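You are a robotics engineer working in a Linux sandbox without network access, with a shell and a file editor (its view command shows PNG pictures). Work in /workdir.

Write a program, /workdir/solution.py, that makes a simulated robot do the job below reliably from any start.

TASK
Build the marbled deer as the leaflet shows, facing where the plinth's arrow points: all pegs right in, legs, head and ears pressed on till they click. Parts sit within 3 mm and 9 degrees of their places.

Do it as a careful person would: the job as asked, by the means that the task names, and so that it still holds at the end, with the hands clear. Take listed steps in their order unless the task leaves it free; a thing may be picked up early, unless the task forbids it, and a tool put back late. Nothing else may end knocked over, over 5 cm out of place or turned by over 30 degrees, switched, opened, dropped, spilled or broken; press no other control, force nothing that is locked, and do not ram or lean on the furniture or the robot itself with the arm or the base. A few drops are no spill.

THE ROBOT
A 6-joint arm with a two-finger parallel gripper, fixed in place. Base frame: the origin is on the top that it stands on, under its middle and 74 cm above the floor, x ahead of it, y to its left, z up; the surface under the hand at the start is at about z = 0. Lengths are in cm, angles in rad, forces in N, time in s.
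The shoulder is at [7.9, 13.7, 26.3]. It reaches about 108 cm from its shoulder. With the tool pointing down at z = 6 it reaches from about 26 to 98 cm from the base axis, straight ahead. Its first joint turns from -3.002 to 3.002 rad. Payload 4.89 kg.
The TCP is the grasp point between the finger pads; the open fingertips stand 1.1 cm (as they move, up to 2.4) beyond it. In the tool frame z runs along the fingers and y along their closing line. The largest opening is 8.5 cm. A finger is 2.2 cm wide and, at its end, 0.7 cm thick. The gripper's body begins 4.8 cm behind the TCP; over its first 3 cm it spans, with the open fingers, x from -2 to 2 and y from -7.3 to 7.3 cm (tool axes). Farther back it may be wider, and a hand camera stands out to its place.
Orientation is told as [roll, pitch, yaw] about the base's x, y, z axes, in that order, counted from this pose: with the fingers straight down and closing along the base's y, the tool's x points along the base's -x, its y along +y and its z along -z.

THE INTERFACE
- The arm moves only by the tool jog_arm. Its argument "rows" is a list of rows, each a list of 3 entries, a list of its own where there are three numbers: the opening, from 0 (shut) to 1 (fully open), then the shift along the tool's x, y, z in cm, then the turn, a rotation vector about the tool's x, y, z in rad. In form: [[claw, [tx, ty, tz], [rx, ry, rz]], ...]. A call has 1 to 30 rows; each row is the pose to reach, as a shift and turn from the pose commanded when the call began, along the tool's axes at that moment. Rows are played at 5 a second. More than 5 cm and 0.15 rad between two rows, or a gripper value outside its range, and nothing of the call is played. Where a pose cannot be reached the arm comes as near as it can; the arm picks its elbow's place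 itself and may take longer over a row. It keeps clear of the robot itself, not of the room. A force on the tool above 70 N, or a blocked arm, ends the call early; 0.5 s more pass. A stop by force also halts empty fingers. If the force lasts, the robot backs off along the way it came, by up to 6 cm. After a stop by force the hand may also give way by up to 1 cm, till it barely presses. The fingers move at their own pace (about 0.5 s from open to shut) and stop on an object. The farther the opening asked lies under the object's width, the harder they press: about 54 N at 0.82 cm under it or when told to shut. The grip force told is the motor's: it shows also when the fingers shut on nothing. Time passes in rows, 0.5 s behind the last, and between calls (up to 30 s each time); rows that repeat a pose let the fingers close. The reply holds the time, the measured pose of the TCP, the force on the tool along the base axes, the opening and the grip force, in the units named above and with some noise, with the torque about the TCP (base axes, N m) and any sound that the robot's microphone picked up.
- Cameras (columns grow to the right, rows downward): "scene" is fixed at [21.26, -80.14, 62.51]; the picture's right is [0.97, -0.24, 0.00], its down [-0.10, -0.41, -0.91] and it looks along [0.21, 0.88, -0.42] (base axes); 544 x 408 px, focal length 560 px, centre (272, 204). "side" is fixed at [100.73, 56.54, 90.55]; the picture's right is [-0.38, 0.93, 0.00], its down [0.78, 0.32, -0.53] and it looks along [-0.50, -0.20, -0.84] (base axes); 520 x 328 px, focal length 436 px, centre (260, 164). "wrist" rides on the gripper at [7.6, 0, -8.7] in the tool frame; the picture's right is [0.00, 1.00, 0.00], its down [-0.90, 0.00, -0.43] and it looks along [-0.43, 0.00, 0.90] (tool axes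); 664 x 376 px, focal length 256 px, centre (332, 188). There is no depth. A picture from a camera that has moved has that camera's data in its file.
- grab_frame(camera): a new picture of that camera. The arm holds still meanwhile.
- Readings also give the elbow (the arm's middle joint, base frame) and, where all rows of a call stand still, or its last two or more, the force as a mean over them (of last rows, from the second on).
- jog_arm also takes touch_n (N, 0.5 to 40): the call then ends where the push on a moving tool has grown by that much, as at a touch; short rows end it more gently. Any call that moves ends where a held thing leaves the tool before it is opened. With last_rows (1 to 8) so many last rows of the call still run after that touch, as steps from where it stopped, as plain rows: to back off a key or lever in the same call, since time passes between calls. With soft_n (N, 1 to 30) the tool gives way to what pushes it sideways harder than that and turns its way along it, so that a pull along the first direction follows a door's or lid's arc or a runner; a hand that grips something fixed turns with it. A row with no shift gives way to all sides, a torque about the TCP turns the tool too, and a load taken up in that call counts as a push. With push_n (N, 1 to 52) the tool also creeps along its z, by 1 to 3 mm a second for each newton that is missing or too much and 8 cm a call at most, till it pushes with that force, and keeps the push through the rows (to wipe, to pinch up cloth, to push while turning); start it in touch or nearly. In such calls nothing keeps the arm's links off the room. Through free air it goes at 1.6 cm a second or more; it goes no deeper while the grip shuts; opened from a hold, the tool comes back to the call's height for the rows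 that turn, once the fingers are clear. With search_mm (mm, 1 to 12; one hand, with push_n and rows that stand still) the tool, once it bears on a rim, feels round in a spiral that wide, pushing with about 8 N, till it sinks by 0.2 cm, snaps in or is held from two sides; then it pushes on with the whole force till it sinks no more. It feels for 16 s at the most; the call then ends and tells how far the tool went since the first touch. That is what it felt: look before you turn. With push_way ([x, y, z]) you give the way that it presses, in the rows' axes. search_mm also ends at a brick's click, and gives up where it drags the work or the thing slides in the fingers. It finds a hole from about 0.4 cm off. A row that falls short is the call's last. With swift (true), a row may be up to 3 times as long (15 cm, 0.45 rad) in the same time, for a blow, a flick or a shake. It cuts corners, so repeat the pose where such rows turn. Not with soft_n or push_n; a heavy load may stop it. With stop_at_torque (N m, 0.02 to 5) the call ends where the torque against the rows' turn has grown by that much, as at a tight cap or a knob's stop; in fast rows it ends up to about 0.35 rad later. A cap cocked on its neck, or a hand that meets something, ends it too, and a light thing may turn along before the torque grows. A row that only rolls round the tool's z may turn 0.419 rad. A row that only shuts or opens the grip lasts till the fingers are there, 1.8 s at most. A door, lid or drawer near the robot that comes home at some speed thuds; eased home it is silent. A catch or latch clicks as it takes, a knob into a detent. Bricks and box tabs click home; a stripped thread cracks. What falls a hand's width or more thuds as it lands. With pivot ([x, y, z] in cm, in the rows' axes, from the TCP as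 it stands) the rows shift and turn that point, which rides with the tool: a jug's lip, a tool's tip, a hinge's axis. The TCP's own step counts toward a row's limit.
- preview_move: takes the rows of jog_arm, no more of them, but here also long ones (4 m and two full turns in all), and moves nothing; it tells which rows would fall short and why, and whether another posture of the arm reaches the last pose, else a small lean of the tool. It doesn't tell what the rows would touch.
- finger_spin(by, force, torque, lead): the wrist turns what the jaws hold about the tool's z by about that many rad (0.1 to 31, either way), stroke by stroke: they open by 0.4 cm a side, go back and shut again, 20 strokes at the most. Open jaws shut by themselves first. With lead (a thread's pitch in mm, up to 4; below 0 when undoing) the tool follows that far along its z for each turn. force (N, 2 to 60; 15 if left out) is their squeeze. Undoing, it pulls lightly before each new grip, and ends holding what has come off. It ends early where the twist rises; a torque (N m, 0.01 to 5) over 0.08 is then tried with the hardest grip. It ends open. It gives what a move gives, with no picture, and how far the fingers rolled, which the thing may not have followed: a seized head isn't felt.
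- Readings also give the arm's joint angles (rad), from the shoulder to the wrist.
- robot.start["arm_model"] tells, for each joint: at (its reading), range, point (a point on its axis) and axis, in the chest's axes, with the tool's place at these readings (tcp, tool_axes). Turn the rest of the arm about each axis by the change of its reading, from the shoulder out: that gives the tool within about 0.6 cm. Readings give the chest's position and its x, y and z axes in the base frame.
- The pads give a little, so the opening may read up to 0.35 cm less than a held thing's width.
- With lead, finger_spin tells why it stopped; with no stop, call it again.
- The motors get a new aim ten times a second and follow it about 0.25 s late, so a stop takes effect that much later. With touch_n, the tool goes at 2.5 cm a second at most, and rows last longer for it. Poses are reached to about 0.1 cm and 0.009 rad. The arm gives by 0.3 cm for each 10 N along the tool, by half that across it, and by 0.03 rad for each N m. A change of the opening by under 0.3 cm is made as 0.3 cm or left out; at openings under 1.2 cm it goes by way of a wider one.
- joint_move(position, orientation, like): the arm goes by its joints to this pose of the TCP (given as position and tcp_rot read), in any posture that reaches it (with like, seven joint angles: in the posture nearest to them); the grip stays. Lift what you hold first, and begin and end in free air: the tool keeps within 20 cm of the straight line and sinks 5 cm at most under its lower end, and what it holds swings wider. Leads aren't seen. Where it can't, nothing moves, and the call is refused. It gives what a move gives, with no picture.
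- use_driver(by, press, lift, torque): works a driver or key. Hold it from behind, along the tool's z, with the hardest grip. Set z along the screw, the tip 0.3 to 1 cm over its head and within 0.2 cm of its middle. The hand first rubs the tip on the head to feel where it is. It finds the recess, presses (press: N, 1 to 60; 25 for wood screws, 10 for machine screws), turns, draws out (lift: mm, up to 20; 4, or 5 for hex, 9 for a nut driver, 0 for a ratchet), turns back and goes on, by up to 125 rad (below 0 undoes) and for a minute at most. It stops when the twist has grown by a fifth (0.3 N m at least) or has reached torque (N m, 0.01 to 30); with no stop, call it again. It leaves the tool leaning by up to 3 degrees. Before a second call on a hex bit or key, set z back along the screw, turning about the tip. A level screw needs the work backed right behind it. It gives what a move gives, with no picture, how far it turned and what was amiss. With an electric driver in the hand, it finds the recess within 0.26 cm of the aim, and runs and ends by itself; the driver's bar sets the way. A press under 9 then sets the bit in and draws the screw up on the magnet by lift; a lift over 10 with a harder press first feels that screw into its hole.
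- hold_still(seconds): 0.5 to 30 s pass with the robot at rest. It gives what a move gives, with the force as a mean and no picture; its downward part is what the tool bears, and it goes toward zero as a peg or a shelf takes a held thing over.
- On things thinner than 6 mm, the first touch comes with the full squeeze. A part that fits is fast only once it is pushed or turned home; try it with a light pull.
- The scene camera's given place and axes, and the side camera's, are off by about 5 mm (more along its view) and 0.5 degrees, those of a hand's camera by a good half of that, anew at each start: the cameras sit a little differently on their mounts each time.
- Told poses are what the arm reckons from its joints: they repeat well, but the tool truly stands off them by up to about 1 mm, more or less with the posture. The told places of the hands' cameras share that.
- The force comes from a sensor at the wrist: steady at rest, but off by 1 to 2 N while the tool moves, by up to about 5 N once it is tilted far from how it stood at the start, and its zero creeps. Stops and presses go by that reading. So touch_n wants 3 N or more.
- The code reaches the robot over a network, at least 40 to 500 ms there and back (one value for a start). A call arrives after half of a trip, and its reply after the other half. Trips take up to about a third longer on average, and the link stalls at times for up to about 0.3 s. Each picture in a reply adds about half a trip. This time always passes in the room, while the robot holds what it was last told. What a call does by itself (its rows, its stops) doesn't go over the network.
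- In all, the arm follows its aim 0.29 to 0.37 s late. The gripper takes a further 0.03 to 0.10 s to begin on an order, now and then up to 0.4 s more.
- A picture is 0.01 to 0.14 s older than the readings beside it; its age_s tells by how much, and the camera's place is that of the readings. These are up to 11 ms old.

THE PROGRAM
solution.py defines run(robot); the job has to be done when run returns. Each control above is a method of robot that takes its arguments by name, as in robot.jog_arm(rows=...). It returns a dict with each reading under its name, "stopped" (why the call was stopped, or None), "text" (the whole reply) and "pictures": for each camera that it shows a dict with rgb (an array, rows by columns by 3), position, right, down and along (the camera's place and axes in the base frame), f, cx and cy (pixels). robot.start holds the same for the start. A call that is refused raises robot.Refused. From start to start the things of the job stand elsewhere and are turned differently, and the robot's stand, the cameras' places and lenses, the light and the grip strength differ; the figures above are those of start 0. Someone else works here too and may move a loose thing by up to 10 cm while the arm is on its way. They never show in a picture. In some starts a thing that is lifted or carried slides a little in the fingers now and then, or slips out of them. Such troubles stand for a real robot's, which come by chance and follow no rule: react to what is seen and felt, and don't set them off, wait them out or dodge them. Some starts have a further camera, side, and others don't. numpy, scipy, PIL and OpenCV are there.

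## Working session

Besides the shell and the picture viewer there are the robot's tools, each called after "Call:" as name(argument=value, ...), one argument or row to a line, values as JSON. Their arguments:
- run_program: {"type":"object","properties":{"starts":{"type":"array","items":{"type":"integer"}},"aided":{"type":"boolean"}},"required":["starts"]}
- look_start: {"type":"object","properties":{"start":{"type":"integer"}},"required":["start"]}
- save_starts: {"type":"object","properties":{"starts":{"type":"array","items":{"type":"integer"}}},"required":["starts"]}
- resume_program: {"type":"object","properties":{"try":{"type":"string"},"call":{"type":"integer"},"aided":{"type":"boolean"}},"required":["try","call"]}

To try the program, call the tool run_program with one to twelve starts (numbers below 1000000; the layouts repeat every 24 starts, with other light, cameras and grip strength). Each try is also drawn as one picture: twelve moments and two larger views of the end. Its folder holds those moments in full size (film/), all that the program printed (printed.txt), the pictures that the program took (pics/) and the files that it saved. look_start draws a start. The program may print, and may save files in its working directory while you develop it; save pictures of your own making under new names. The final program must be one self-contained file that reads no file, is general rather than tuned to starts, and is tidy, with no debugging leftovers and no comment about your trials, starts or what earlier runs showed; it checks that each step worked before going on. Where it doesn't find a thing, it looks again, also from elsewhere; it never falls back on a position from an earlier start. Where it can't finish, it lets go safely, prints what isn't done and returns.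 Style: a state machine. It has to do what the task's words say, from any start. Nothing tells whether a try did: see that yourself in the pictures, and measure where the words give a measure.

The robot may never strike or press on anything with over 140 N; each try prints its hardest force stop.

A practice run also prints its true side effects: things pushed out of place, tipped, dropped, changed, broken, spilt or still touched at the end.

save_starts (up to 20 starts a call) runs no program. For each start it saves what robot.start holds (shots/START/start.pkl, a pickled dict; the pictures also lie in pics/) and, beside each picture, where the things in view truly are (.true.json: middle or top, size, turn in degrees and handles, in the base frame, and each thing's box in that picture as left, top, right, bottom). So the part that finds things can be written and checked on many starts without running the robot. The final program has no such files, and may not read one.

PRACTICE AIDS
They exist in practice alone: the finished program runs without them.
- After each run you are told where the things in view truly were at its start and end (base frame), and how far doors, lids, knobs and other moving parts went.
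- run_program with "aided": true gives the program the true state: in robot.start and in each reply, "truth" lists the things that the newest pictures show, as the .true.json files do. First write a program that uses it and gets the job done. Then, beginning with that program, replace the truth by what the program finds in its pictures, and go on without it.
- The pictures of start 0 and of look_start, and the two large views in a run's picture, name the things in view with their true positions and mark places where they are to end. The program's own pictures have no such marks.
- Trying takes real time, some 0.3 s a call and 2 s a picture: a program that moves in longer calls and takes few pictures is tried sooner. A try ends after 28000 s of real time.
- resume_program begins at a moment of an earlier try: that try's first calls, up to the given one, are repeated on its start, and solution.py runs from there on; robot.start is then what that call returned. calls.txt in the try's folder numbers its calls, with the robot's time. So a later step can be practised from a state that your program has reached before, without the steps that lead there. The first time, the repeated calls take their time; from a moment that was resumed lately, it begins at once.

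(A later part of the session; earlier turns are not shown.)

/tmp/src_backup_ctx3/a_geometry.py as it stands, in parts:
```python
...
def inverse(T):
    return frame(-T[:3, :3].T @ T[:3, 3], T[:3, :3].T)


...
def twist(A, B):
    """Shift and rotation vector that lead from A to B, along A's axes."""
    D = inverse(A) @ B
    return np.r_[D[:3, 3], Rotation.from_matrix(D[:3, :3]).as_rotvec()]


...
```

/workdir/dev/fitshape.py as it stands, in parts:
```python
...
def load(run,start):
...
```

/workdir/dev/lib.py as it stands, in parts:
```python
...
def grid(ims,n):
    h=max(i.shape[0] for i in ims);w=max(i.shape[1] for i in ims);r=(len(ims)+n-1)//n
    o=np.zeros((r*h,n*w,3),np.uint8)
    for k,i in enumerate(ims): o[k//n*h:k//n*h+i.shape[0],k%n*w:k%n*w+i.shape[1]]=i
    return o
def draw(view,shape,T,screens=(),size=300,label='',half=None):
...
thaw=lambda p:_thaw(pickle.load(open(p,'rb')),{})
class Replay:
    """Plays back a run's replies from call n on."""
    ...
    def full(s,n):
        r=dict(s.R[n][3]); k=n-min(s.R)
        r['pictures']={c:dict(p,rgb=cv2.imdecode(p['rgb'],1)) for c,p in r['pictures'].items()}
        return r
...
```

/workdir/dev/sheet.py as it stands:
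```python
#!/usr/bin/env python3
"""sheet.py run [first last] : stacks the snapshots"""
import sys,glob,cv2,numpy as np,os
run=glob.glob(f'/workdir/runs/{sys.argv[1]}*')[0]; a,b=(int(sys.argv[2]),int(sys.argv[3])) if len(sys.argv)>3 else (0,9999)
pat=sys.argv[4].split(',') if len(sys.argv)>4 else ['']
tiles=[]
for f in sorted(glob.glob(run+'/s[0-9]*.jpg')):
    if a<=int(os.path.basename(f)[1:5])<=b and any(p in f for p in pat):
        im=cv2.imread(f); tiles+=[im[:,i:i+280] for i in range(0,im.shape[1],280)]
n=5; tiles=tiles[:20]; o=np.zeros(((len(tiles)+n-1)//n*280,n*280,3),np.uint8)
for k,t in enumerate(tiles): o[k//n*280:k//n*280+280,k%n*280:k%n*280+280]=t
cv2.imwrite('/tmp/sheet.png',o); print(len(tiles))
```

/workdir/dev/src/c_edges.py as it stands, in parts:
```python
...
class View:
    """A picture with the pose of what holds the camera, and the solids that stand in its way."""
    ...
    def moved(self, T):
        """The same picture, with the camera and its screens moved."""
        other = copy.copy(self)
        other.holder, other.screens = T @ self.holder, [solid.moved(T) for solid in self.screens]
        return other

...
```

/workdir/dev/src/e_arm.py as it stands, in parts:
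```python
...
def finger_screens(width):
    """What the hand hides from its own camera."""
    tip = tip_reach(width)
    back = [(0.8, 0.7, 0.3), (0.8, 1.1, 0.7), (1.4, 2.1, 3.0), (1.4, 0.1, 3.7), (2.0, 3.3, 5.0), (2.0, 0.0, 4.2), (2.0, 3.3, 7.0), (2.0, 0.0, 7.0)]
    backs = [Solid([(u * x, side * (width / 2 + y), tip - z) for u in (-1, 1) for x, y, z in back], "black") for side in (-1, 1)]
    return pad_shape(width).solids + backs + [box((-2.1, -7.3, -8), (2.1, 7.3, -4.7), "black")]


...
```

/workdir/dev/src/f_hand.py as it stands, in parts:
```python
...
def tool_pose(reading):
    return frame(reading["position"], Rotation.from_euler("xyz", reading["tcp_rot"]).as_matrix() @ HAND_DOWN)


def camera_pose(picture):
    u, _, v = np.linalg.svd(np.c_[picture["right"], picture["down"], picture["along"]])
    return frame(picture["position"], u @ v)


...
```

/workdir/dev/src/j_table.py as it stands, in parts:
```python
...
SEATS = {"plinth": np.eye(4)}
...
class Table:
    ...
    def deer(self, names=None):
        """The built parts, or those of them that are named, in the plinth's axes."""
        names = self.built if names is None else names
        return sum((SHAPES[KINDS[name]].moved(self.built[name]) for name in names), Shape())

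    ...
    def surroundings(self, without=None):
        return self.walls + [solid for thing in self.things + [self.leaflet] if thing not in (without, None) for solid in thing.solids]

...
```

```bash
cd /workdir; cat dev/src/k_scout.py; ls runs/020_start57 | grep -v "^s0" | head -40 | tr '\n' ' '
```

```text
# ---------------------------------------------------------------- looking round

ON_TABLE = np.array([1.0, 1.0, 0.1, 0.004, 0.004, 0.2])
LOOKOUT_HEIGHT = 45.0
UNKNOWN_GROUND = box((-150, -150, 0), (150, 150, 9.5), "none")
SURE, DOUBTFUL = 0.75, 0.5


class Scout:
    """Moves the hand about, and finds out with its camera how things lie."""

    def __init__(self, robot):
        self.hand, self.table = Hand(robot), Table()
        self.held, self.wary, self.pads = None, True, []

    def balls(self):
        """Balls that fill the open hand, or the hand and what it holds."""
        if self.held is None:
            return hand_balls(FULL_WIDTH)
        return np.r_[hand_balls(self.hand.width), [np.r_[solid.middle, 0.9 * solid.radius] for solid in self.held.solids]]

    def obstacles(self):
        """What the hand has to keep clear of: while it is wary, a part may be anywhere on the table."""
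        return self.table.solids() + [UNKNOWN_GROUND] * self.wary

    def travel(self, T, opening=FULL_WIDTH):
        """Goes to T if there is a free way, and returns whether there was; empty fingers go to that opening."""
        hand, obstacles = self.hand, self.obstacles()
        if self.held is not None:
            poses = route(hand.aim, T, self.balls(), obstacles)
        else:
            poses = route(hand.aim, T, hand_balls(opening), obstacles, 12.5)
            hand.opening = hand.opening if poses is None else opening
        if poses is not None:
            hand.go(poses)
        return poses is not None

    def rise(self, height):
        """Lifts the hand to at least that height and points it down."""
        here = self.hand.aim
        if here[2, 3] > height - 0.5 and lean(here) < 0.8:
            return
        inward = unit((BASE - here[:3, 3]) * [1, 1, 0]) * np.sign(polar(here[:3, 3])[0] - 55)
        poses = [shifted(upright(here, max(height, here[2, 3]) + up), inward * by) for by in (0, 6, 12, 22) for up in (0, 8, 16)]
        if not any(self.travel(pose) for pose in itertools.compress(poses, clearance(poses, self.balls(), self.obstacles()) > 1.5)):
            self.hand.move(here @ frame(-Z * 2))
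            raise NoWay("there is no way up")

    def look(self):
        view = self.hand.look()
        return view.behind(arm_screens(view.holder)[:-1] if self.held is None else [solid.moved(view.holder) for solid in self.held.solids])

    def look_at(self, place, distance, earlier=(), slant=0.0, screens=(), towards=None):
        """A picture of a place, from another side than the earlier views or along towards."""
        mount = self.hand.camera.mount
        poses, distances, slants = viewpoints(place, distance + np.array([0, 3, 7, 13, 22]), (-0.4, 0, 0.25, 0.5, 0.75), mount)
        gaps = clearance(poses, self.balls(), self.obstacles())
        sights = (poses @ mount)[:, :3, 2]
        cost = 0.25 * np.abs(np.nan_to_num(joints(poses)) - joints(self.hand.aim)).max(1) + 0.15 * (distances - distance) + 1.5 * np.abs(slants - slant)
        for view in earlier:
            cost += 3 * ramp(sights @ unit(place - view.pose[:3, 3]), 0.8, 1.0)
        if towards is not None:
            cost += 6 * (1 - sights @ towards)
        some = sorted(np.flatnonzero(gaps > 1.2), key=lambda i: cost[i])[:60]
        for i in sorted(some, key=lambda i: cost[i] + 4 * hidden_share((poses[i] @ mount)[:3, 3], place, 1.5, screens))[:8]:
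            if self.travel(poses[i]):
                return self.look()
        raise NoWay("there is no way to a place to look from")

    # ------------------------------------------------------------ the fixtures

    def look_round(self, place):
        """Three pictures to all sides from high above a place."""
        hand, views = self.hand, []
        above = upright(frame(place, hand.aim[:3, :3]), LOOKOUT_HEIGHT)
        if np.isnan(joints(above)).any():
            raise Trouble("the plinth seems out of reach")
        hand.go(by_joints(hand.aim, above))
        q = joints(hand.aim)
        for roll in np.array([2.1, 0, -2.1]) * np.sign(q[5] + 1e-6):
            hand.go(by_joints(hand.aim, links(np.r_[q[:5], roll][None])[0][0]))
            views.append(self.look())
        return views + [hand.look_from(name) for name in hand.fixed_cameras]

    def find_fixtures(self):
        """Finds the plinth, the leaflet and the wall; returns the pictures taken."""
        hand, table = self.hand, self.table
        hand.move(shifted(hand.aim, Z * max(LOOKOUT_HEIGHT - hand.aim[2, 3], 0)))
        self.find_pads()
        views = self.look_round(hand.aim[:3, 3])
        place, vote = find_dark_disc(views)
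        log("disc", place, vote)
        if vote < 0.4:
            raise Trouble("the plinth is not in sight")
        views = [view for view in views if view.camera is hand.camera] + self.look_round(place)
        matches = recognise(["plinth"], place, views, [], tries=6)
        leaflet, vote = find_leaflet(views, place)
        log("plinth", matches[0].score, matches[0].pose[:3, 3], "leaflet", leaflet.score, vote)
        if not matches or vote < 0.3:
            raise Trouble("the plinth and the leaflet can't be made out")
        table.plinth, table.leaflet = matches[0].pose, Thing("leaflet", leaflet.pose)
        table.walls = [box((-25, 12, 0), (80, 40, 150), "none").moved(leaflet.pose)]
        for side in (-1, 1):
            views.append(self.look_at(carry(leaflet.pose, (10 * side, 5, 22)), 35, slant=0.6, towards=leaflet.pose[:3, :3] @ unit([0, 1, -0.6])))
        leaflet, vote = find_leaflet(views, place)
        wall, wall_vote = find_wall(views, leaflet.pose)
        log("leaflet", leaflet.score, vote, "wall", wall_vote, twist(leaflet.pose, wall)[[1, 5]])
        table.leaflet.pose = leaflet.pose
        if wall_vote > 0.1:
            table.walls = [box((-150, -0.5, 0), (150, 40, 150), "none").moved(wall)]
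        return [view for view in views if view.camera is hand.camera]

    def find_pads(self):
        """Finds roughly where the camera truly sits, from how the pads show in it."""
        hand, camera, self.pads, found = self.hand, self.hand.camera, [], []
        for width in (2.5, FULL_WIDTH):
            hand.set_opening(width)
            view = hand.look().bare
            view.screens = []
            self.pads.append([pad_shape(hand.width), np.eye(4), [view], [0.01] * 3 + [1e-3] * 3])
        for offset in itertools.product((0, -0.25, 0.25, -0.5, 0.5), (0, -0.3, 0.3), (0, -0.45, 0.45)):
            camera.mount = camera.told @ frame(offset)
            calibrate(camera, [[shape, np.eye(4), views, spread] for shape, _, views, spread in self.pads], (6, 4, 3, 2, 1.5, 1))
            found.append((np.mean([fit(shape, T, views, spread, (1,)).score for shape, T, views, spread in self.pads]), camera.mount))
        camera.mount = max(found, key=lambda entry: entry[0])[1]
        log("pads", max(entry[0] for entry in found), twist(camera.told, camera.mount))

    def calibrate(self, distance, earlier):
        """Finds where the camera truly sits, from the pads and from the plinth seen from all sides."""
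        hand, table, views = self.hand, self.table, []
        for slant in (0, 0, 0, 0.4):
            views.append(self.look_at(carry(table.plinth, 1.6 * Z), distance, views, slant, table.surroundings()))
        screened = [view.behind(table.surroundings()) for view in views + earlier]
        start = recognise(["plinth"], table.plinth[:3, 3], views, table.surroundings(), tries=6, most_views=4)[0].pose
        plinth = [table.deer(), fit(table.deer(), start, screened, ON_TABLE, WIDE).pose, screened, [1, 1, 1, 0.003, 0.003, 0.2]]
        calibrate(hand.camera, self.pads + [plinth], NEAR + FINE)
        result = fit(table.deer(), plinth[1], screened, ON_TABLE, FINE)
        log("camera", twist(hand.camera.told, hand.camera.mount), "plinth", result.score, result.pose[:3, 3])
        snap("calib", [(v, table.deer(), result.pose) for v in screened[:4]])
        if result.score < DOUBTFUL:
            raise Trouble("the plinth can't be made out")
        table.plinth = result.pose
        return views

    # ------------------------------------------------------------ the loose things

    def make_out(self, kinds, place, views, screens, **options):
        """The best matches at a place; next to the block or the plinth a part may be raised and turned anyhow."""
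        matches = recognise(kinds, place, views, screens, **options)
        for rests, enough in ((raised, 0.9), (tumbled, 0.8)):
            best = max([match.score for match in matches], default=0)
            if kinds != ["block"] and best < enough and (self.table.is_uneven(place) or rests is tumbled and 0.35 < best < 0.65):
                matches += recognise(kinds, place, views, screens, rests, **options)
        return sorted(matches, key=merit, reverse=True)

    def identify(self, colour, place, views):
        """Notes the thing of that colour at a place, if there is one; adds pictures until two near ones show it."""
        table = self.table
        kinds = sorted({kind for kind in table.wanted() if MAIN_COLOUR[kind] == colour})
        screens, radius = table.solids(), min(SHAPES[kind].radius for kind in kinds)
        for _ in range(2):
            near = [view for view in views if np.linalg.norm(view.pose[:3, 3] - place) < 28 + 2 * radius]
            near = [patch.view for patch in best_patches(place, radius, near, screens, 2)] if near else []
            if len(near) < 2 or unit(place - near[0].pose[:3, 3]) @ unit(place - near[1].pose[:3, 3]) > 0.93:
                views.append(self.look_at(place, 20 + radius, near[:1], screens=screens))
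        matches = self.make_out(kinds, place, views, screens)
        log("spot", colour, place.round(), [(m.kind, round(float(m.score), 2), round(float(m.pose[2, 2]), 1)) for m in matches[:2]])
        if matches and matches[0].score > DOUBTFUL - 0.1:
            table.add(Thing(*matches[0]))

    def sort_out(self, views, tried, least_vote):
        """Goes through the spots of colour that nothing known explains, while things of that colour are missing or in doubt."""
        table, ground = self.table, self.table.ground(0.6)
        for colour in SIGNS:
            while any(MAIN_COLOUR[kind] == colour for kind in table.missing(SURE)):
                needed = least_vote if any(MAIN_COLOUR[kind] == colour for kind in table.missing(DOUBTFUL)) else 0.65
                places = [place for place, vote in find_spots(views, colour, ground, table.explaining(colour)) if vote > needed
                          and all(other != colour or np.linalg.norm((place - where)[:2]) > 2 for other, where in tried)]
                if not places:
                    break
                tried.append((colour, places[0]))
                with contextlib.suppress(NoWay):
                    self.identify(colour, places[0], views)

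    def search(self, views, focus, least_vote):
        """Finds the missing things: in these views, and then in new ones, farther and farther from the focus."""
        table, tried = self.table, []
        places = table.ground(4) + Z
        places = places[np.argsort(np.linalg.norm(places - focus, axis=1))]
        while True:
            self.sort_out(views, tried, least_vote)
            screens = table.solids()
            seen = sum(view.shows(places, screens) * (np.linalg.norm(places - view.pose[:3, 3], axis=1) < 60) for view in views)
            places = places[np.zeros(len(places)) + seen < 2]
            if not len(places) or not table.missing(0):
                return
            log("search", places[0].round(), table.missing(0))
            with contextlib.suppress(NoWay):
                for _ in range(2):
                    views.append(self.look_at(places[0], 32, views[-1:], slant=-0.4, screens=screens))
            places = places[np.linalg.norm(places - places[0], axis=1) > 14]

    def look_again(self, focus, least_vote):
        """Looks round a place anew, forgets the things that have gone from where they were, and finds the missing ones."""
        table, views, gone = self.table, [], []
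        self.rise(13)
        self.wary = True
        for _ in range(3):
            views.append(self.look_at(focus * [1, 1, 0], 33, views, slant=-0.2, screens=table.deer_solids()))
        for thing in list(table.things):
            screens = table.solids(thing)
            patches = best_patches(thing.place, thing.shape.radius + 2, views, screens, 2)
            if len(patches) == 2 and np.linalg.norm((thing.place - focus)[:2]) < 25:
                result = refine(thing.kind, thing.pose, [patch.view for patch in patches], screens, FINE)
                if judge(thing.kind, result, patches).score < 0.45:
                    log("gone", thing.kind)
                    table.things.remove(thing)
                    gone.append(Thing(thing.kind, thing.pose, 0.0))
        self.search(views, focus, least_vote)
        for thing in gone:
            table.add(thing)
        self.wary = False

    def inspect(self, part):
        """Looks closely at a loose part until it is clear what it is and how it lies; returns the pictures."""
        table, place = self.table, part.place
        screens, distance = table.solids(part), 12.5 + 0.9 * part.shape.radius
        kinds = sorted({kind for kind in table.wanted() if MAIN_COLOUR[kind] == MAIN_COLOUR[part.kind]} | {part.kind})
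        views = [self.look_at(place, distance, screens=screens)]
        if part.score > DOUBTFUL and refine(part.kind, part.pose, views, screens, WIDE).score < 0.3:
            table.things.remove(part)
            raise Trouble(f"the {part.kind} is no longer where it was")
        hints, front = [part], heading(part.pose[:3, 1] if abs(part.pose[2, 1]) < 0.7 else part.pose[:3, 0])
        for side in (None, front, front + np.pi, front + np.pi / 2):
            towards = None if side is None else turn(Z * side) @ unit([1, 0, -0.7])
            views.append(self.look_at(place, distance, views, 0.3 if side is None else 0.6, screens, towards))
            matches = self.make_out(kinds, place, views, screens, most_views=len(views), hints=hints)
            best = matches[0] if matches else Match(part.kind, part.pose, 0.0)
            rivals = [match for match in matches if differ(match, best)][:1]
            log("inspect", best.kind, best.score, best.pose[2].round(2), [(m.kind, round(float(m.score), 2), round(float(m.pose[2, 2]), 1)) for m in rivals])
            if best.score < 0.3 or best.score > SURE and all((merit(best) - merit(rival)) * len(views) > 0.16 for rival in rivals):
                break
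            hints = [best] + rivals
        snap("inspect", [(v, SHAPES[best.kind], best.pose, screens) for v in views])
        table.things.remove(part)
        if best.score < DOUBTFUL:
            raise Trouble(f"the {part.kind} can't be made out where it was")
        part.kind, part.pose, part.score = best.kind, best.pose, 1 + best.score
        table.add(part)
        return views
calls.log calls.txt film film.png k0072_left_leg.pkl k0115_right_leg.pkl k0156_body.pkl k0206_left_arm.pkl k0243_right_arm.pkl k0278_tail.pkl k0321_collar.pkl k0359_head.pkl k0421_left_ear.pkl k0469_right_ear.pkl k0549_right_ear.pkl k0587_left_antler.pkl k0620_left_antler.pkl k0672_right_antler.pkl k0706_muzzle.pkl k0742_muzzle.pkl k0800_muzzle.pkl k0858_muzzle.pkl k0917_muzzle.pkl k0975_muzzle.pkl k1034_muzzle.pkl log.txt pics printed.txt replies.pkl s1001_inspect.jpg s1005_pregrasp.jpg s1012_inhand.jpg s1020_inhand.jpg s1038_inspect.jpg s1041_pregrasp.jpg s1050_inhand.jpg s1052_inhand.jpg s1062_inspect.jpg s1066_pregrasp.jpg s1073_inhand.jpg 
```

```bash
cd /workdir; cat dev/devkit.py | head -110; cat > /tmp/m1.py <<'E'
exec(open('/workdir/dev/lib.py').read())
b=thaw('/workdir/runs/020_start57/k0706_muzzle.pkl')
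rp=Replay('020_start57')
T=b.table
for n in T.built: print(n, twist(SEATS[n],T.built[n]))
ims=[]
for n in range(723,729):
    r=rp.full(n)
    if 'wrist' in r['pictures'] and rp.R[n][1]=='grab_frame':
        p=r['pictures']['wrist']; H=camera_pose(p)@inverse(b.hand.camera.told)
        v=View(p,H,b.hand.camera,[s.moved(H) for s in finger_screens(3.56)])
        ims.append(draw(v,T.deer(),T.plinth,T.surroundings(),size=700,label=str(n)))
cv2.imwrite('/tmp/a.png',grid(ims,2))
E
python3 /tmp/m1.py
```

```text
# ---- development only
import pickle as _pickle, time as _time, os as _os, traceback as _tb, sys as _sys
np.set_printoptions(precision=3, suppress=True, linewidth=200)
_STATE = dict(n=0, t0=_time.time(), snaps=0)
def log(*a):
    with open("log.txt", "a") as f:
        print(f"[{_STATE['n']}]", *[round(float(x), 3) if isinstance(x, (float, np.floating)) else x for x in a], file=f)
def _draw(view, shape, T, screens=(), size=280):
    e = outline(shape, T, view, screens, 1.5); o, w = find_edges(view, e, 1.)
    P = np.clip(view.project(carry(T, shape.points)), 0, view.size); c = (P.min(0) + P.max(0)) / 2; h = max(np.ptp(P, axis=0).max() / 2 + 10, 25); k = size / (2 * h)
    M = np.array([[-k, 0, size / 2 + k * c[0]], [0, -k, size / 2 + k * c[1]]])
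    im = cv2.warpAffine(np.clip(view.rgb * view.grey, 0, 255).astype(np.uint8)[:, :, ::-1].copy(), M, (size, size), flags=cv2.INTER_CUBIC)
    for p, oo, ww in zip(e.pixels @ M[:, :2].T + M[:, 2], o, w):
        cv2.circle(im, tuple((p * 8).round().astype(int)), 5, (0, 255, 0) if abs(oo) < .7 and ww > .15 else (0, 0, 255), -1, cv2.LINE_AA, 3)
    return im
def snap(label, items):
    if not items: return
    im = np.hstack([_draw(*i) for i in items])
    cv2.putText(im, f"{_STATE['n']} {label}", (3, 14), 0, .5, (0, 255, 255), 1)
    _STATE['snaps'] += 1
    cv2.imwrite(f"s{_STATE['n']:04d}_{label}.jpg", im, [1, 90])
def _slim(r):
    r = dict(r); r['pictures'] = {k: dict(p, rgb=cv2.imencode('.png', np.asarray(p['rgb']))[1]) for k, p in r.get('pictures', {}).items()}
    return r
class _Recorder:
    def __init__(s, robot):
        s.robot, s.start, s.Refused = robot, robot.start, robot.Refused
        s.f = open("replies.pkl", "wb"); _pickle.dump((_STATE['n'], 'start', {}, _slim(robot.start)), s.f)
    def __getattr__(s, name):
        def call(**kw):
            r = getattr(s.robot, name)(**kw); _STATE['n'] += 1
            _pickle.dump((_STATE['n'], name, kw, _slim(r)), s.f); s.f.flush()
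            if name != 'grab_frame':
                known = ('stopped in', 'time_s', 'position', 'tcp_rot', 'force', 'mean force', 'torque', 'width', 'finger_force', 'joint', 'elbow', 'chest')
                extra = [l for l in r['text'].split('\n') if not l.startswith(known)]
                opts = {k: (np.round(v, 2).tolist()) for k, v in kw.items() if k != 'rows'}
                with open("calls.log", "a") as f:
                    print(f"[{_STATE['n']}] t={r.get('time_s')} {name} {len(kw.get('rows', []))} {opts or ''} p={r.get('position')} F={r.get('mean force', r.get('force'))} M={r.get('torque')} w={r.get('width')} g={r.get('finger_force')} {(r['stopped'] or '')[:60]} {extra or ''}", file=f)
                if extra or r['stopped'] and not opts: log('   !', (r['stopped'] or '')[:80], extra)
            return r
        return call
def keep(builder, label):
    robot, builder.hand.robot = builder.hand.robot, None
    try: _pickle.dump(_freeze(builder), open(f"k{_STATE['n']:04d}_{label.replace(' ', '_')}.pkl", "wb"))
    finally: builder.hand.robot = robot
def _freeze(o):
    if isinstance(o, View): return None
    if isinstance(o, tuple) and hasattr(o, '_fields'): return ('@nt', type(o).__name__, [_freeze(x) for x in o])
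    if isinstance(o, list): return [_freeze(x) for x in o]
    if isinstance(o, Counter): return o
    if isinstance(o, dict): return {k: _freeze(v) for k, v in o.items() if k not in ('pictures', 'truth')}
    if type(o).__name__ in ('Builder', 'Scout', 'Shape', 'Mark', 'Hand', 'Table', 'Thing', 'Camera', 'Solid'): return ('@obj', type(o).__name__, _freeze(o.__dict__), id(o))
    return o
def _thaw(o, seen):
    if isinstance(o, tuple) and o and isinstance(o[0], str) and o[0] == '@nt': return globals()[o[1]](*[_thaw(x, seen) for x in o[2]])
    if isinstance(o, tuple) and o and isinstance(o[0], str) and o[0] == '@obj':
        if o[3] not in seen:
            x = seen[o[3]] = object.__new__(globals()[o[1]]); x.__dict__.update(_thaw(o[2], seen))
        return seen[o[3]]
    if isinstance(o, list): return [_thaw(x, seen) for x in o]
    if isinstance(o, Counter): return o
    if isinstance(o, dict): return {k: _thaw(v, seen) for k, v in o.items()}
    return o
def truth_things(truth):
    out = []
    for t in truth:
        kind = {'collar': 'collar', 'ear': 'left ear'}.get(t['name'].split()[-1], t['name'].split()[-1])
        if kind not in SHAPES: continue
        R = turn(Z * np.radians(t['yaw'])); sh = SHAPES[kind]
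        if t['tilt'] > 20: R = R @ turn(X * np.pi / 2)
        T = frame(np.array(t['centre']) - R @ sh.middle, R)
        if kind == 'leaflet': T = frame(np.array(t['centre']) * [1, 1, 0], R)
        if t['tilt'] == 0 and kind != 'antler': T[2, 3] = 0
        out.append(Thing(kind, T))
    return out
plinth [0. 0. 0. 0. 0. 0.]
left leg [ 0.048 -0.012 -0.015 -0.003 -0.006 -0.041]
right leg [-0.067  0.001 -0.01  -0.001  0.011 -0.028]
body [ 0.033 -0.004  0.081 -0.001  0.005 -0.016]
left arm [-0.017 -0.023 -0.031  0.004  0.053 -0.024]
right arm [-0.09   0.028 -0.082  0.018  0.046 -0.061]
tail [ 0.099  0.075 -0.125 -0.005  0.004 -0.016]
collar [ 0.025 -0.068 -0.077 -0.009  0.006 -0.001]
head [ 0.111  0.009  0.055  0.002  0.002 -0.004]
left ear [ 0.185 -0.012 -0.035  0.016  0.037  0.034]
right ear [ 0.043 -0.003  0.018  0.019 -0.003  0.003]
left antler [ 0.088  0.005 -0.014 -0.008  0.002 -0.035]
right antler [-0.091  0.005 -0.026  0.008 -0.009  0.012]
```

View /tmp/a.png

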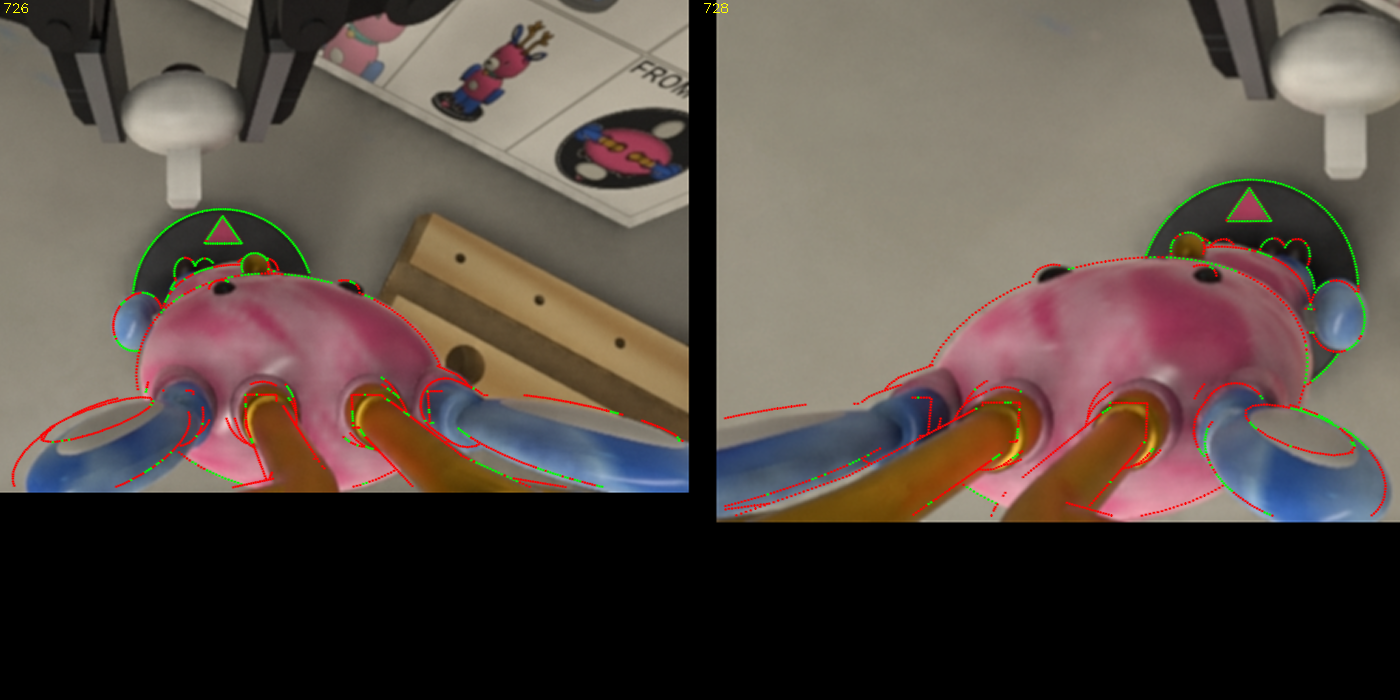

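```bash
cd /workdir; python3 dev/sheet.py 020_start57 422 582 inhand,seat,check,pregrasp; grep -E "^\[(44[4-9]|45[0-9]|46[0-3])\]" runs/020_start57/calls.log | cut -c1-260
```

```text
20
[444] t=1115.2 jog_arm 3  p=[27.49, 48.08, 24.98] F=[-2.5, -0.1, -1.1] M=[-0.13, 0.14, 0.2] w=2.0 g=42.6  
[445] t=1116.6 jog_arm 2  p=[27.49, 48.1, 23.4] F=[-2.1, -0.1, -0.4] M=[-0.06, 0.09, 0.18] w=2.0 g=42.7  
[447] t=1118.8 jog_arm 1  p=[27.52, 48.06, 23.21] F=[-2.5, -0.4, -0.6] M=[-0.06, 0.09, 0.19] w=2.0 g=42.4  
[448] t=1120.6 jog_arm 3  p=[27.51, 48.07, 23.2] F=[-2.59, -0.39, -0.64] M=[-0.07, 0.08, 0.21] w=2.0 g=43.0  
[449] t=1122.7 jog_arm 22 {'touch_n': 4} p=[27.52, 48.08, 23.08] F=[-2.5, -0.1, 0.2] M=[-0.05, 0.08, 0.22] w=2.0 g=43.0 stopped in row 6: the force on the tool changed by as much a 
[450] t=1124.3 jog_arm 3  p=[27.52, 48.08, 23.08] F=[-2.54, -0.11, -0.17] M=[-0.06, 0.08, 0.18] w=2.0 g=42.6  
[451] t=1125.5 jog_arm 1  p=[27.52, 48.08, 23.08] F=[-2.51, -0.07, -0.07] M=[-0.06, 0.09, 0.23] w=2.0 g=43.2  
[452] t=1127.3 jog_arm 20 {'touch_n': 6} p=[27.54, 48.05, 23.07] F=[-2.4, -0.3, 0.4] M=[-0.05, 0.11, 0.16] w=2.0 g=42.8 stopped in row 4: the force on the tool changed by as much a 
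[453] t=1129.0 jog_arm 3  p=[27.54, 48.06, 23.07] F=[-2.39, -0.15, 0.21] M=[-0.06, 0.1, 0.18] w=2.0 g=43.0  
[454] t=1130.1 jog_arm 1  p=[27.54, 48.06, 23.07] F=[-2.38, -0.17, 0.28] M=[-0.06, 0.11, 0.15] w=2.0 g=42.9  
[455] t=1132.0 jog_arm 20 {'touch_n': 8} p=[27.53, 48.04, 23.07] F=[-2.6, -0.1, 0.6] M=[-0.06, 0.11, 0.2] w=2.0 g=42.5 stopped in row 5: the force on the tool changed by as much a 
[456] t=1133.5 jog_arm 3  p=[27.53, 48.04, 23.07] F=[-2.55, -0.1, 0.28] M=[-0.09, 0.13, 0.14] w=2.0 g=42.7  
[457] t=1134.7 jog_arm 1  p=[27.53, 48.04, 23.07] F=[-2.53, -0.09, 0.31] M=[-0.06, 0.1, 0.18] w=2.0 g=42.8  
[458] t=1137.0 jog_arm 20 {'touch_n': 10} p=[27.54, 47.99, 23.02] F=[-2.0, -0.2, 0.0] M=[-0.09, 0.1, 0.15] w=2.0 g=42.9 stopped in row 7: the force on the tool changed by as much a 
[459] t=1138.5 jog_arm 3  p=[27.54, 47.98, 23.02] F=[-2.22, -0.26, -0.63] M=[-0.08, 0.1, 0.17] w=2.0 g=42.6  
[460] t=1139.7 jog_arm 1  p=[27.54, 47.98, 23.02] F=[-2.3, -0.5, -0.6] M=[-0.09, 0.11, 0.16] w=2.0 g=43.0  
[461] t=1149.9 jog_arm 4 {'push_n': 20, 'push_way': [-0.74, -0.67, 0.0], 'search_mm': 3} p=[27.86, 47.83, 21.52] F=[-1.37, -2.04, 7.26] M=[-0.14, 0.04, 0.26] w=1.93 g=42.9 stopped in row 4: it sank and bears again, or is held from t ['the tool went since the f
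[462] t=1151.6 jog_arm 3  p=[27.87, 47.83, 21.52] F=[-1.88, -0.64, 2.01] M=[-0.14, 0.04, 0.24] w=1.93 g=42.9  
[463] t=1154.4 jog_arm 6  p=[27.86, 47.83, 21.48] F=[-2.24, 0.19, 0.14] M=[-0.1, 0.15, 0.24] w=2.88 g=0.1  
```

View /tmp/sheet.png

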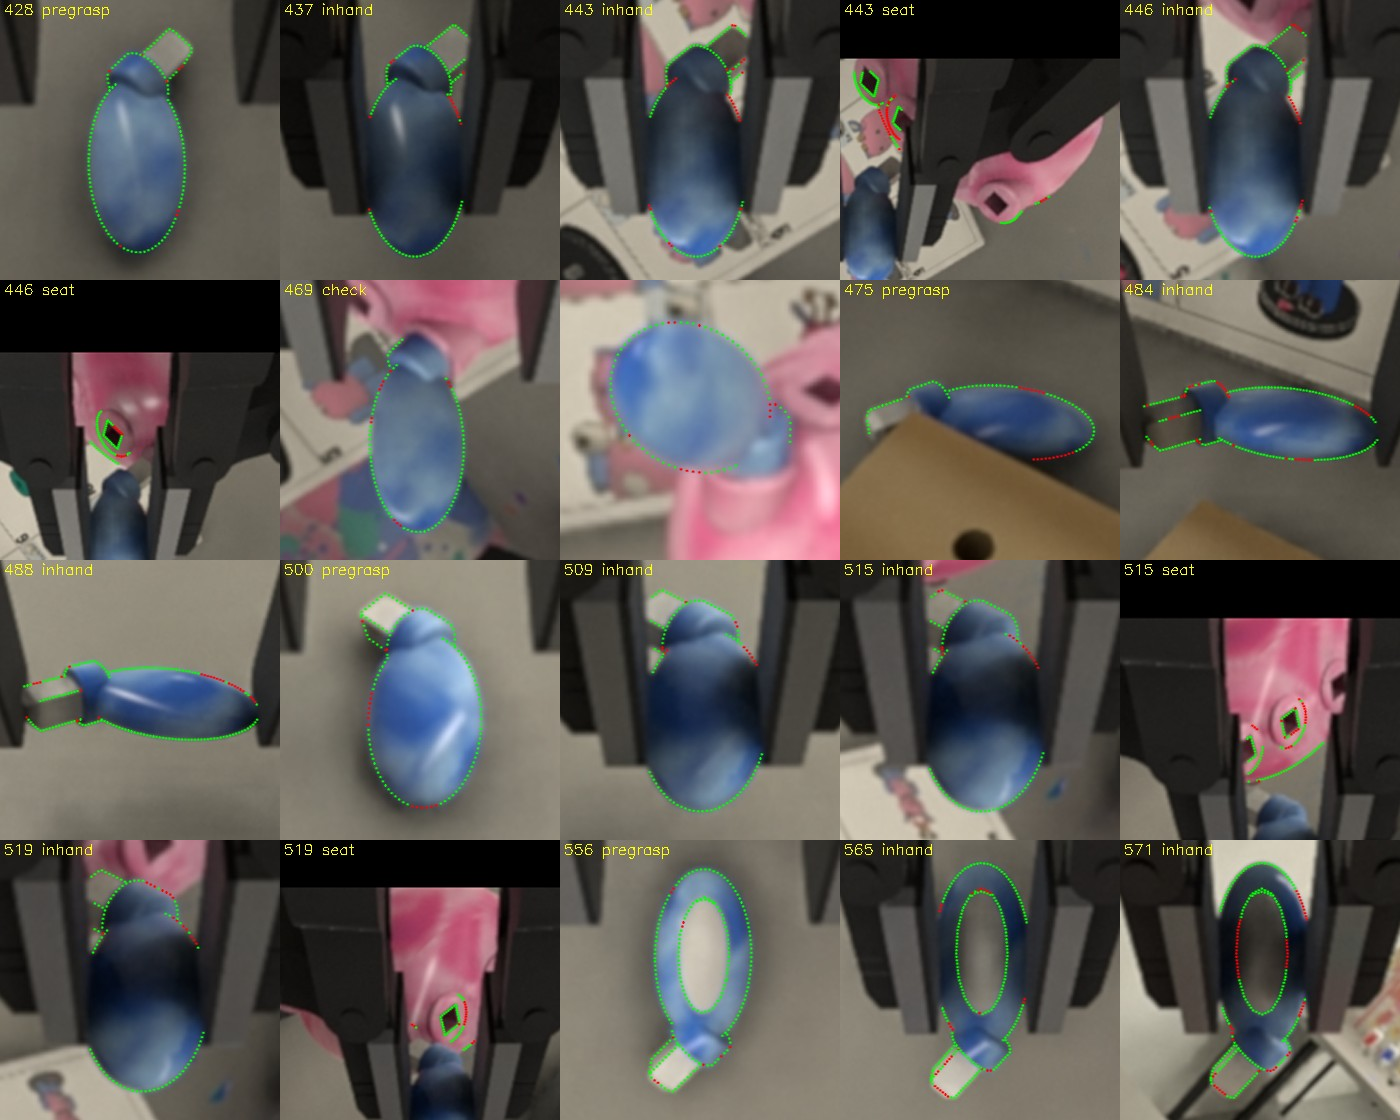

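```bash
cd /workdir; cat > /tmp/m2.py <<'E'
exec(open('/workdir/dev/lib.py').read())
b=thaw('/workdir/runs/020_start57/k0469_right_ear.pkl')
rp=Replay('020_start57'); T=b.table
print('mount',twist(b.hand.camera.told,b.hand.camera.mount))
for n in (447,450,462,521,524,533,535,578,580,653,656,662):
    r=rp.R[n][3]
    if 'position' not in r: print(n,'frame'); continue
    H=inverse(T.plinth)@tool_pose(r); print(n,'tcp',H[:3,3],'x',H[:3,0],'z',H[:3,2],'w',r['width'], r['stopped'])
print(T.plinth)
E
python3 /tmp/m2.py; grep -E "^\[(461|535)\]" runs/020_start57/calls.log | cut -c150-500; head -12 runs/020_start57/log.txt | cut -c1-200; cat runs/020_start57/printed.txt | tail -5; ls runs/020_start57/film | head -3
```

```text
mount [ 0.182 -0.348  0.806  0.004  0.002  0.003]
447 tcp [ 3.922  2.275 23.323] x [0.638 0.189 0.746] z [ 0.3   -0.954 -0.015] w 2.0 None
450 tcp [ 3.904  2.285 23.193] x [0.638 0.189 0.746] z [ 0.3   -0.954 -0.015] w 2.0 None
462 tcp [ 4.288  2.47  21.632] x [0.625 0.252 0.739] z [ 0.337 -0.941  0.036] w 1.93 None
521 tcp [-3.96   2.456 23.855] x [-0.678 -0.149  0.72 ] z [-0.057 -0.966 -0.254] w 1.96 None
524 tcp [-4.008  2.414 23.655] x [-0.678 -0.149  0.72 ] z [-0.057 -0.966 -0.254] w 1.96 None
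533 tcp [-3.986  2.413 23.565] x [-0.677 -0.146  0.721] z [-0.062 -0.965 -0.254] w 1.93 None
535 tcp [-3.648  2.156 23.354] x [-0.674 -0.15   0.723] z [-0.058 -0.965 -0.255] w 1.04 stopped in row 4: the held thing left the tool; the commanded pose is now the measured one
578 tcp [-5.046 -2.134 24.087] x [ 0.479 -0.731 -0.486] z [ 0.464  0.681 -0.566] w 2.0 None
580 tcp [-5.021 -2.104 22.787] x [ 0.479 -0.731 -0.486] z [ 0.466  0.681 -0.565] w 2.0 None
653 tcp [ 1.162 -0.018 27.41 ] x [0.865 0.005 0.502] z [ 0.501  0.048 -0.864] w 1.0 None
656 tcp [ 1.234  0.032 27.06 ] x [0.865 0.003 0.502] z [ 0.502  0.047 -0.864] w 1.0 None
662 tcp [ 1.327 -0.021 25.859] x [0.863 0.005 0.505] z [ 0.504  0.047 -0.862] w 1.0 None
[[ 0.486  0.874 -0.001 23.654]
 [-0.874  0.486  0.003 50.323]
 [ 0.003 -0.     1.    -0.123]
 [ 0.     0.     0.     1.   ]]
4, 0.26] w=1.93 g=42.9 stopped in row 4: it sank and bears again, or is held from t ['the tool went since the first touch: [0.31, -0.17, -0.43]', 'heard: snap']
0.04] w=1.04 g=0.0 stopped in row 4: the held thing left the tool; the commande ['the tool went since the first touch: [-0.05, -0.42, -0.21]', 'heard: thud']
[5] pads 0.818 [ 0.149 -0.273  0.793  0.004  0.003  0.003]
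[16] disc [24.  50.   1.2] 2.401
[27] plinth 0.613 [23.647 50.366  0.153] leaflet 0.823 3.277
[33] leaflet 0.871 4.934 wall 0.442 [18.8 -0. ]
[43] camera [ 0.149 -0.286  0.786  0.007  0.004  0.003] plinth 0.912 [23.655 50.321 -0.113]
[43] spot wood [17. 71.  2.] [('block', 0.84, 1.0), ('block', 0.58, 1.0)]
[43] spot pink [17. 34.  4.] [('body', 0.91, 1.0), ('body', 0.77, 1.0)]
[47] spot pink [18. 22.  4.] [('head', 0.78, 1.0), ('head', 0.74, 1.0)]
[47] spot teal [31. 30.  1.] [('collar', 0.83, 1.0), ('collar', 0.73, 1.0)]
[47] spot gold [13. 70.  4.] [('antler', 0.6, 1.0), ('antler', 0.57, 1.0)]
[52] spot gold [13. 75.  4.] [('antler', 0.69, 1.0), ('antler', 0.69, 1.0)]
[52] spot blue [39. 48.  2.] [('leg', 0.85, -0.1), ('leg', 0.63, -0.1)]
muzzle: the deer is not as it should be
muzzle: the deer is not as it should be
muzzle: the deer is not as it should be
muzzle: the deer is not as it should be
Not done: muzzle
00_0s.png
01_50s.png
02_134s.png
```

```bash
cd /workdir; for d in runs/020_*; do echo $d; grep -E "=====|touch |TROUBLE" $d/log.txt | awk '/=====/{printf "\n  %s %s:", $3,$4; next} /touch/{printf " %s", $4; next} {printf " [T]"}' | cut -c1-120; echo; done
```

```text
runs/020_start48

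  left leg: 0.114
  right leg: 1.399 0.079
  body 418: -0.104
  left arm: -0.007
  right arm: 0.031
  tail 597: 1.432 1.452 1.445 1.41 -0.384
  collar 697: -0.058
  head 770: 1.225 1.175 1.125 0.955 0.955 0.595
  left ear: 0.133
  right ear: [T] [T] [T] [T] [T] [T] [T]

runs/020_start50

  left leg: 1.367 0.077
  right leg: 1.544 1.544 0.234
  body 458: 1.242 0.012
  left arm: -0.038
  right arm: -0.098
  tail 657: 1.432 1.382 1.362 -0.088
  collar 739: 2.363 -0.077
  head 822: [T] [T] 1.254 1.204 1.174 1.144 1.154 0.944 [T] [T] [T] [T] [T]

runs/020_start57

  left leg: 1.492 1.452 0.141
  right leg: 0.196
  body 452: 1.431 1.421 1.411 1.401 0.131 0.121
  left arm: 0.092
  right arm: -0.14
  tail 680: 0.574 0.461 -0.112
  collar 760: -0.105
  head 834: 1.176 1.127 0.577 0.547 0.557 0.517
  left ear: 1.305 1.295 1.295 1.245 -0.259
  right ear: 1.247 1.177 1.186 1.157 [T] 0.179
  left antler: [T] 1.127 1.107 -0.074
  right antler: 0.003
  muzzle 1694: [T] [T] [T] [T] [T] [T] [T]

runs/020_start69

  left leg: 1.444 1.414 1.384 0.074
  right leg: 0.146
  body 457: 1.341 1.321 0.081
  left arm: 0.093
  right arm: -0.105
  tail 773: -0.164
  collar 831: -0.129
  head 897: 1.308 1.238 1.188 1.058 1.058 0.658
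  left ear: 1.211 1.201 1.211 1.191 [T] [T] [T] [T] [T] [T] [T]

runs/020_start71

  left leg: 0.077
  right leg: 0.171
  body 391: -0.007
  left arm: -0.03
  right arm: 1.456 -0.016
  tail 602: 1.441 -0.021
  collar 665: -0.043
  head 724: 1.318 1.278 1.248 1.228 1.228 1.068 [T] [T] [T] [T] [T] [T] [T] [T]

runs/020_start75

  left leg: 0.298
  right leg: 1.638 1.638 1.638 1.618 0.138
  body 480: 0.152 0.152 0.152 0.152 0.152 0.142
  left arm: -0.059
  right arm: [T] [T] -0.088
  tail 800: 1.382 1.35 -0.079
  collar 870: 2.289 -0.121
  head 931: [T] 1.181 1.091 0.551 0.531 0.531 0.541
  left ear: 0.06
  right ear: [T] [T] [T] [T] 0.103
  left antler: [T] 0.013
  right antler: -0.121
  muzzle 1920: [T] [T] 0.908 0.725 0.611 -0.218 0.904 0.442 -0.069 0.934 0.509 -0.134 [T] [T] [T] [T] [T]
```

```bash
cd /workdir; grep -H -E "\] camera" runs/01[89]_*/log.txt runs/020_*/log.txt | sed 's/runs\///; s/\/log.txt//' | cut -c1-150; python3 - <<'E'
import json,glob
for s in range(0,12):
    for f in glob.glob(f'/workdir/shots/{s}/pics/*scene.true.json'):
        for t in json.load(open(f))['things']:
            if 'plinth' in t['name']: print(s,t)
E
awk '/===== muzzle/{p=1} p' runs/020_start75/log.txt | grep -vE "inspect|spot|search" | cut -c1-150 | sed -n 1,75p | grep -E "touch|CHECK|TROUBLE|deer|grasp"
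```

```text
018_start49:[43] camera [ 0.057  0.097  0.322 -0.004  0.001 -0.004] plinth 0.883 [22.421 62.466 -0.1  ]
018_start49:[76] camera [ 0.074  0.084  0.344 -0.005  0.    -0.006] plinth 0.884 [22.435 62.463 -0.08 ]
018_start51:[70] camera [-0.335  0.09  -0.126 -0.002  0.003 -0.004] plinth 0.932 [17.842 54.711 -0.168]
018_start51:[97] camera [-0.308  0.059 -0.135 -0.003  0.002 -0.003] plinth 0.925 [17.841 54.712 -0.141]
020_start48:[43] camera [ 0.03   0.243 -0.255 -0.001 -0.003 -0.001] plinth 0.931 [49.167 27.871  0.013]
020_start48:[77] camera [ 0.06   0.22  -0.217 -0.002 -0.004 -0.002] plinth 0.923 [49.172 27.874 -0.004]
020_start50:[43] camera [-0.051  0.129 -0.304 -0.001 -0.003 -0.002] plinth 0.933 [ 5.586 54.983 -0.088]
020_start50:[63] camera [ 0.017  0.113 -0.27  -0.002 -0.005 -0.   ] plinth 0.92 [ 5.585 54.986 -0.084]
020_start57:[43] camera [ 0.149 -0.286  0.786  0.007  0.004  0.003] plinth 0.912 [23.655 50.321 -0.113]
020_start57:[72] camera [ 0.182 -0.348  0.806  0.004  0.002  0.003] plinth 0.897 [23.654 50.323 -0.123]
020_start69:[44] camera [-0.158 -0.083 -0.12   0.004 -0.002  0.002] plinth 0.899 [13.596 61.751 -0.002]
020_start69:[73] camera [-0.1   -0.101 -0.084  0.003 -0.004  0.004] plinth 0.902 [13.588 61.747 -0.032]
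020_start71:[43] camera [ 0.155 -0.319 -0.155 -0.     0.003 -0.002] plinth 0.937 [14.873 59.318 -0.02 ]
020_start71:[79] camera [ 0.16  -0.314 -0.12   0.     0.003 -0.002] plinth 0.924 [14.866 59.317 -0.022]
020_start75:[43] camera [ 0.078  0.137 -0.58   0.002  0.008  0.002] plinth 0.936 [17.878 54.766 -0.058]
020_start75:[80] camera [ 0.091  0.137 -0.531  0.001  0.007  0.001] plinth 0.915 [17.879 54.764 -0.05 ]
0 {'name': 'deer plinth', 'centre': [49.2, 27.9, 1.6], 'size': [13.0, 13.0, 3.2], 'yaw': 41.0, 'tilt': 0, 'foot_top_z': [0.0, 3.2], 'box': [259, 224, 317, 258]}
1 {'name': 'deer plinth', 'centre': [22.4, 62.4, 1.6], 'size': [13.0, 13.0, 3.2], 'yaw': 90.0, 'tilt': 0, 'foot_top_z': [0.0, 3.2], 'box': [216, 219, 284, 254]}
2 {'name': 'deer plinth', 'centre': [5.6, 55.0, 1.6], 'size': [13.0, 13.0, 3.2], 'yaw': 90.0, 'tilt': 0, 'foot_top_z': [0.0, 3.2], 'box': [210, 256, 267, 280]}
3 {'name': 'deer plinth', 'centre': [17.9, 54.7, 1.6], 'size': [13.0, 13.0, 3.2], 'yaw': 73.0, 'tilt': 0, 'foot_top_z': [0.0, 3.2], 'box': [197, 258, 272, 299]}
4 {'name': 'deer plinth', 'centre': [17.6, 55.7, 1.6], 'size': [13.0, 13.0, 3.2], 'yaw': 114.0, 'tilt': 0, 'foot_top_z': [0.0, 3.2], 'box': [206, 250, 274, 281]}
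5 {'name': 'deer plinth', 'centre': [38.2, -49.1, 1.6], 'size': [13.0, 13.0, 3.2], 'yaw': -40.0, 'tilt': 0, 'foot_top_z': [0.0, 3.2], 'box': [198, 206, 264, 239]}
6 {'name': 'deer plinth', 'centre': [43.0, 33.5, 1.6], 'size': [13.0, 13.0, 3.2], 'yaw': 43.0, 'tilt': 0, 'foot_top_z': [0.0, 3.2], 'box': [202, 202, 267, 240]}
7 {'name': 'deer plinth', 'centre': [14.2, 60.7, 1.6], 'size': [13.0, 13.0, 3.2], 'yaw': 89.0, 'tilt': 0, 'foot_top_z': [0.0, 3.2], 'box': [218, 233, 299, 284]}
8 {'name': 'deer plinth', 'centre': [49.9, 34.9, 1.6], 'size': [13.0, 13.0, 3.2], 'yaw': 45.0, 'tilt': 0, 'foot_top_z': [0.0, 3.2], 'box': [225, 230, 296, 271]}
9 {'name': 'deer plinth', 'centre': [23.6, 50.3, 1.6], 'size': [13.0, 13.0, 3.2], 'yaw': -61.0, 'tilt': 0, 'foot_top_z': [0.0, 3.2], 'box': [212, 241, 286, 288]}
10 {'name': 'deer plinth', 'centre': [17.8, 56.1, 1.6], 'size': [13.0, 13.0, 3.2], 'yaw': -169.0, 'tilt': 0, 'foot_top_z': [0.0, 3.2], 'box': [203, 231, 259, 257]}
11 {'name': 'deer plinth', 'centre': [48.9, 36.4, 1.6], 'size': [13.0, 13.0, 3.2], 'yaw': 49.0, 'tilt': 0, 'foot_top_z': [0.0, 3.2], 'box': [279, 229, 335, 257]}
[853] grasp 0.2 width 3.588 line [1. 0. 0.] along [ 0.  -0.2 -1. ] lean 0.177
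[858] touched down -0.075
[883] grasp 0.9 width 3.588 line [1. 0. 0.] along [ 0.   0.3 -0.9] lean 0.346
[887] touched down -0.02
[893] TROUBLE aim the part slipped out of the fingers
[916] grasp 0.9 width 3.588 line [1. 0. 0.] along [ 0.  -0.8 -0.6] lean 0.324
[920] touched down -0.05
[943] grasp 0.9 width 3.588 line [1. 0. 0.] along [ 0.   0.3 -0.9] lean 0.347
[948] touched down -0.038
[958] deer 0.522 2304.0 [ 0.02  -0.035 -0.006 -0.001 -0.001 -0.001]
[961] deer 0.476 3558.0 [ 0.02  -0.04   0.003 -0.001 -0.001 -0.001]
[961] TROUBLE aim the deer is not as it should be
[982] grasp 0.9 width 3.588 line [-1. -0. -0.] along [ 0.   0.3 -0.9] lean 0.347
[987] touched down -0.031
[997] deer 0.849 859.0 [ 0.015 -0.016 -0.02  -0.001 -0.003 -0.   ]
[1000] deer 0.856 1331.0 [ 0.012 -0.004 -0.024 -0.    -0.002  0.001]
[1004] touch 4 0.908 [ 0.128 -0.542  1.778]
[1007] touch 6 0.725 [ 0.042 -0.437  2.659]
[1010] touch 8 0.611 [ 0.55  -1.683  3.725]
[1013] touch 10 -0.218 [-0.729 -6.447  4.005]
[1019] CHECK muzzle 0.948 176.0 [-0.005 -0.508 -0.289  0.166 -0.033 -0.018] deer 0.76
[1021] CHECK muzzle 0.902 270.0 [ 0.007 -0.477 -0.314  0.166 -0.017 -0.009] deer 0.736
[1023] CHECK muzzle 0.885 328.0 [-0.006 -0.48  -0.3    0.165 -0.012 -0.007] deer 0.707
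[1024] grasp 0.9 width 3.588 line [-1. -0. -0.] along [ 0.   0.3 -0.9] lean 0.514
[1032] touch 4 0.904 [ 0.071 -2.039  0.721]
[1035] touch 6 0.442 [ 1.3   -4.729  3.789]
[1038] touch 8 -0.069 [-0.255 -6.217  7.619]
[1044] CHECK muzzle 0.953 182.0 [ 0.007 -0.52  -0.443  0.25  -0.011 -0.005] deer 0.742
[1047] CHECK muzzle 0.95 254.0 [ 0.005 -0.492 -0.452  0.254  0.005  0.003] deer 0.73
[1049] CHECK muzzle 0.941 335.0 [ 0.007 -0.501 -0.436  0.257  0.002 -0.001] deer 0.698
[1050] grasp 1.0 width 3.588 line [-1. -0. -0.] along [ 0.   0.3 -0.9] lean 0.606
[1058] touch 4 0.934 [-0.297 -1.272  1.438]
[1061] touch 6 0.509 [ 0.016 -2.36   4.92 ]
[1064] touch 8 -0.134 [-0.575 -3.432  5.046]
[1070] CHECK muzzle 0.167 200.0 [-0.005 -1.208  0.242  0.074  0.003  0.035] deer 0.781
[1073] CHECK muzzle 0.106 247.0 [-0.152 -0.134  0.048  0.015  0.003 -0.01 ] deer 0.763
[1075] CHECK muzzle 0.114 321.0 [-0.085 -0.16   0.058  0.04   0.006 -0.006] deer 0.743
[1075] TROUBLE check the muzzle is not in its place
[1097] grasp 2.6 width 3.588 line [-1. -0. -0.] along [0.  0.9 0.3] lean 1.027
[1101] touched down -0.071
```

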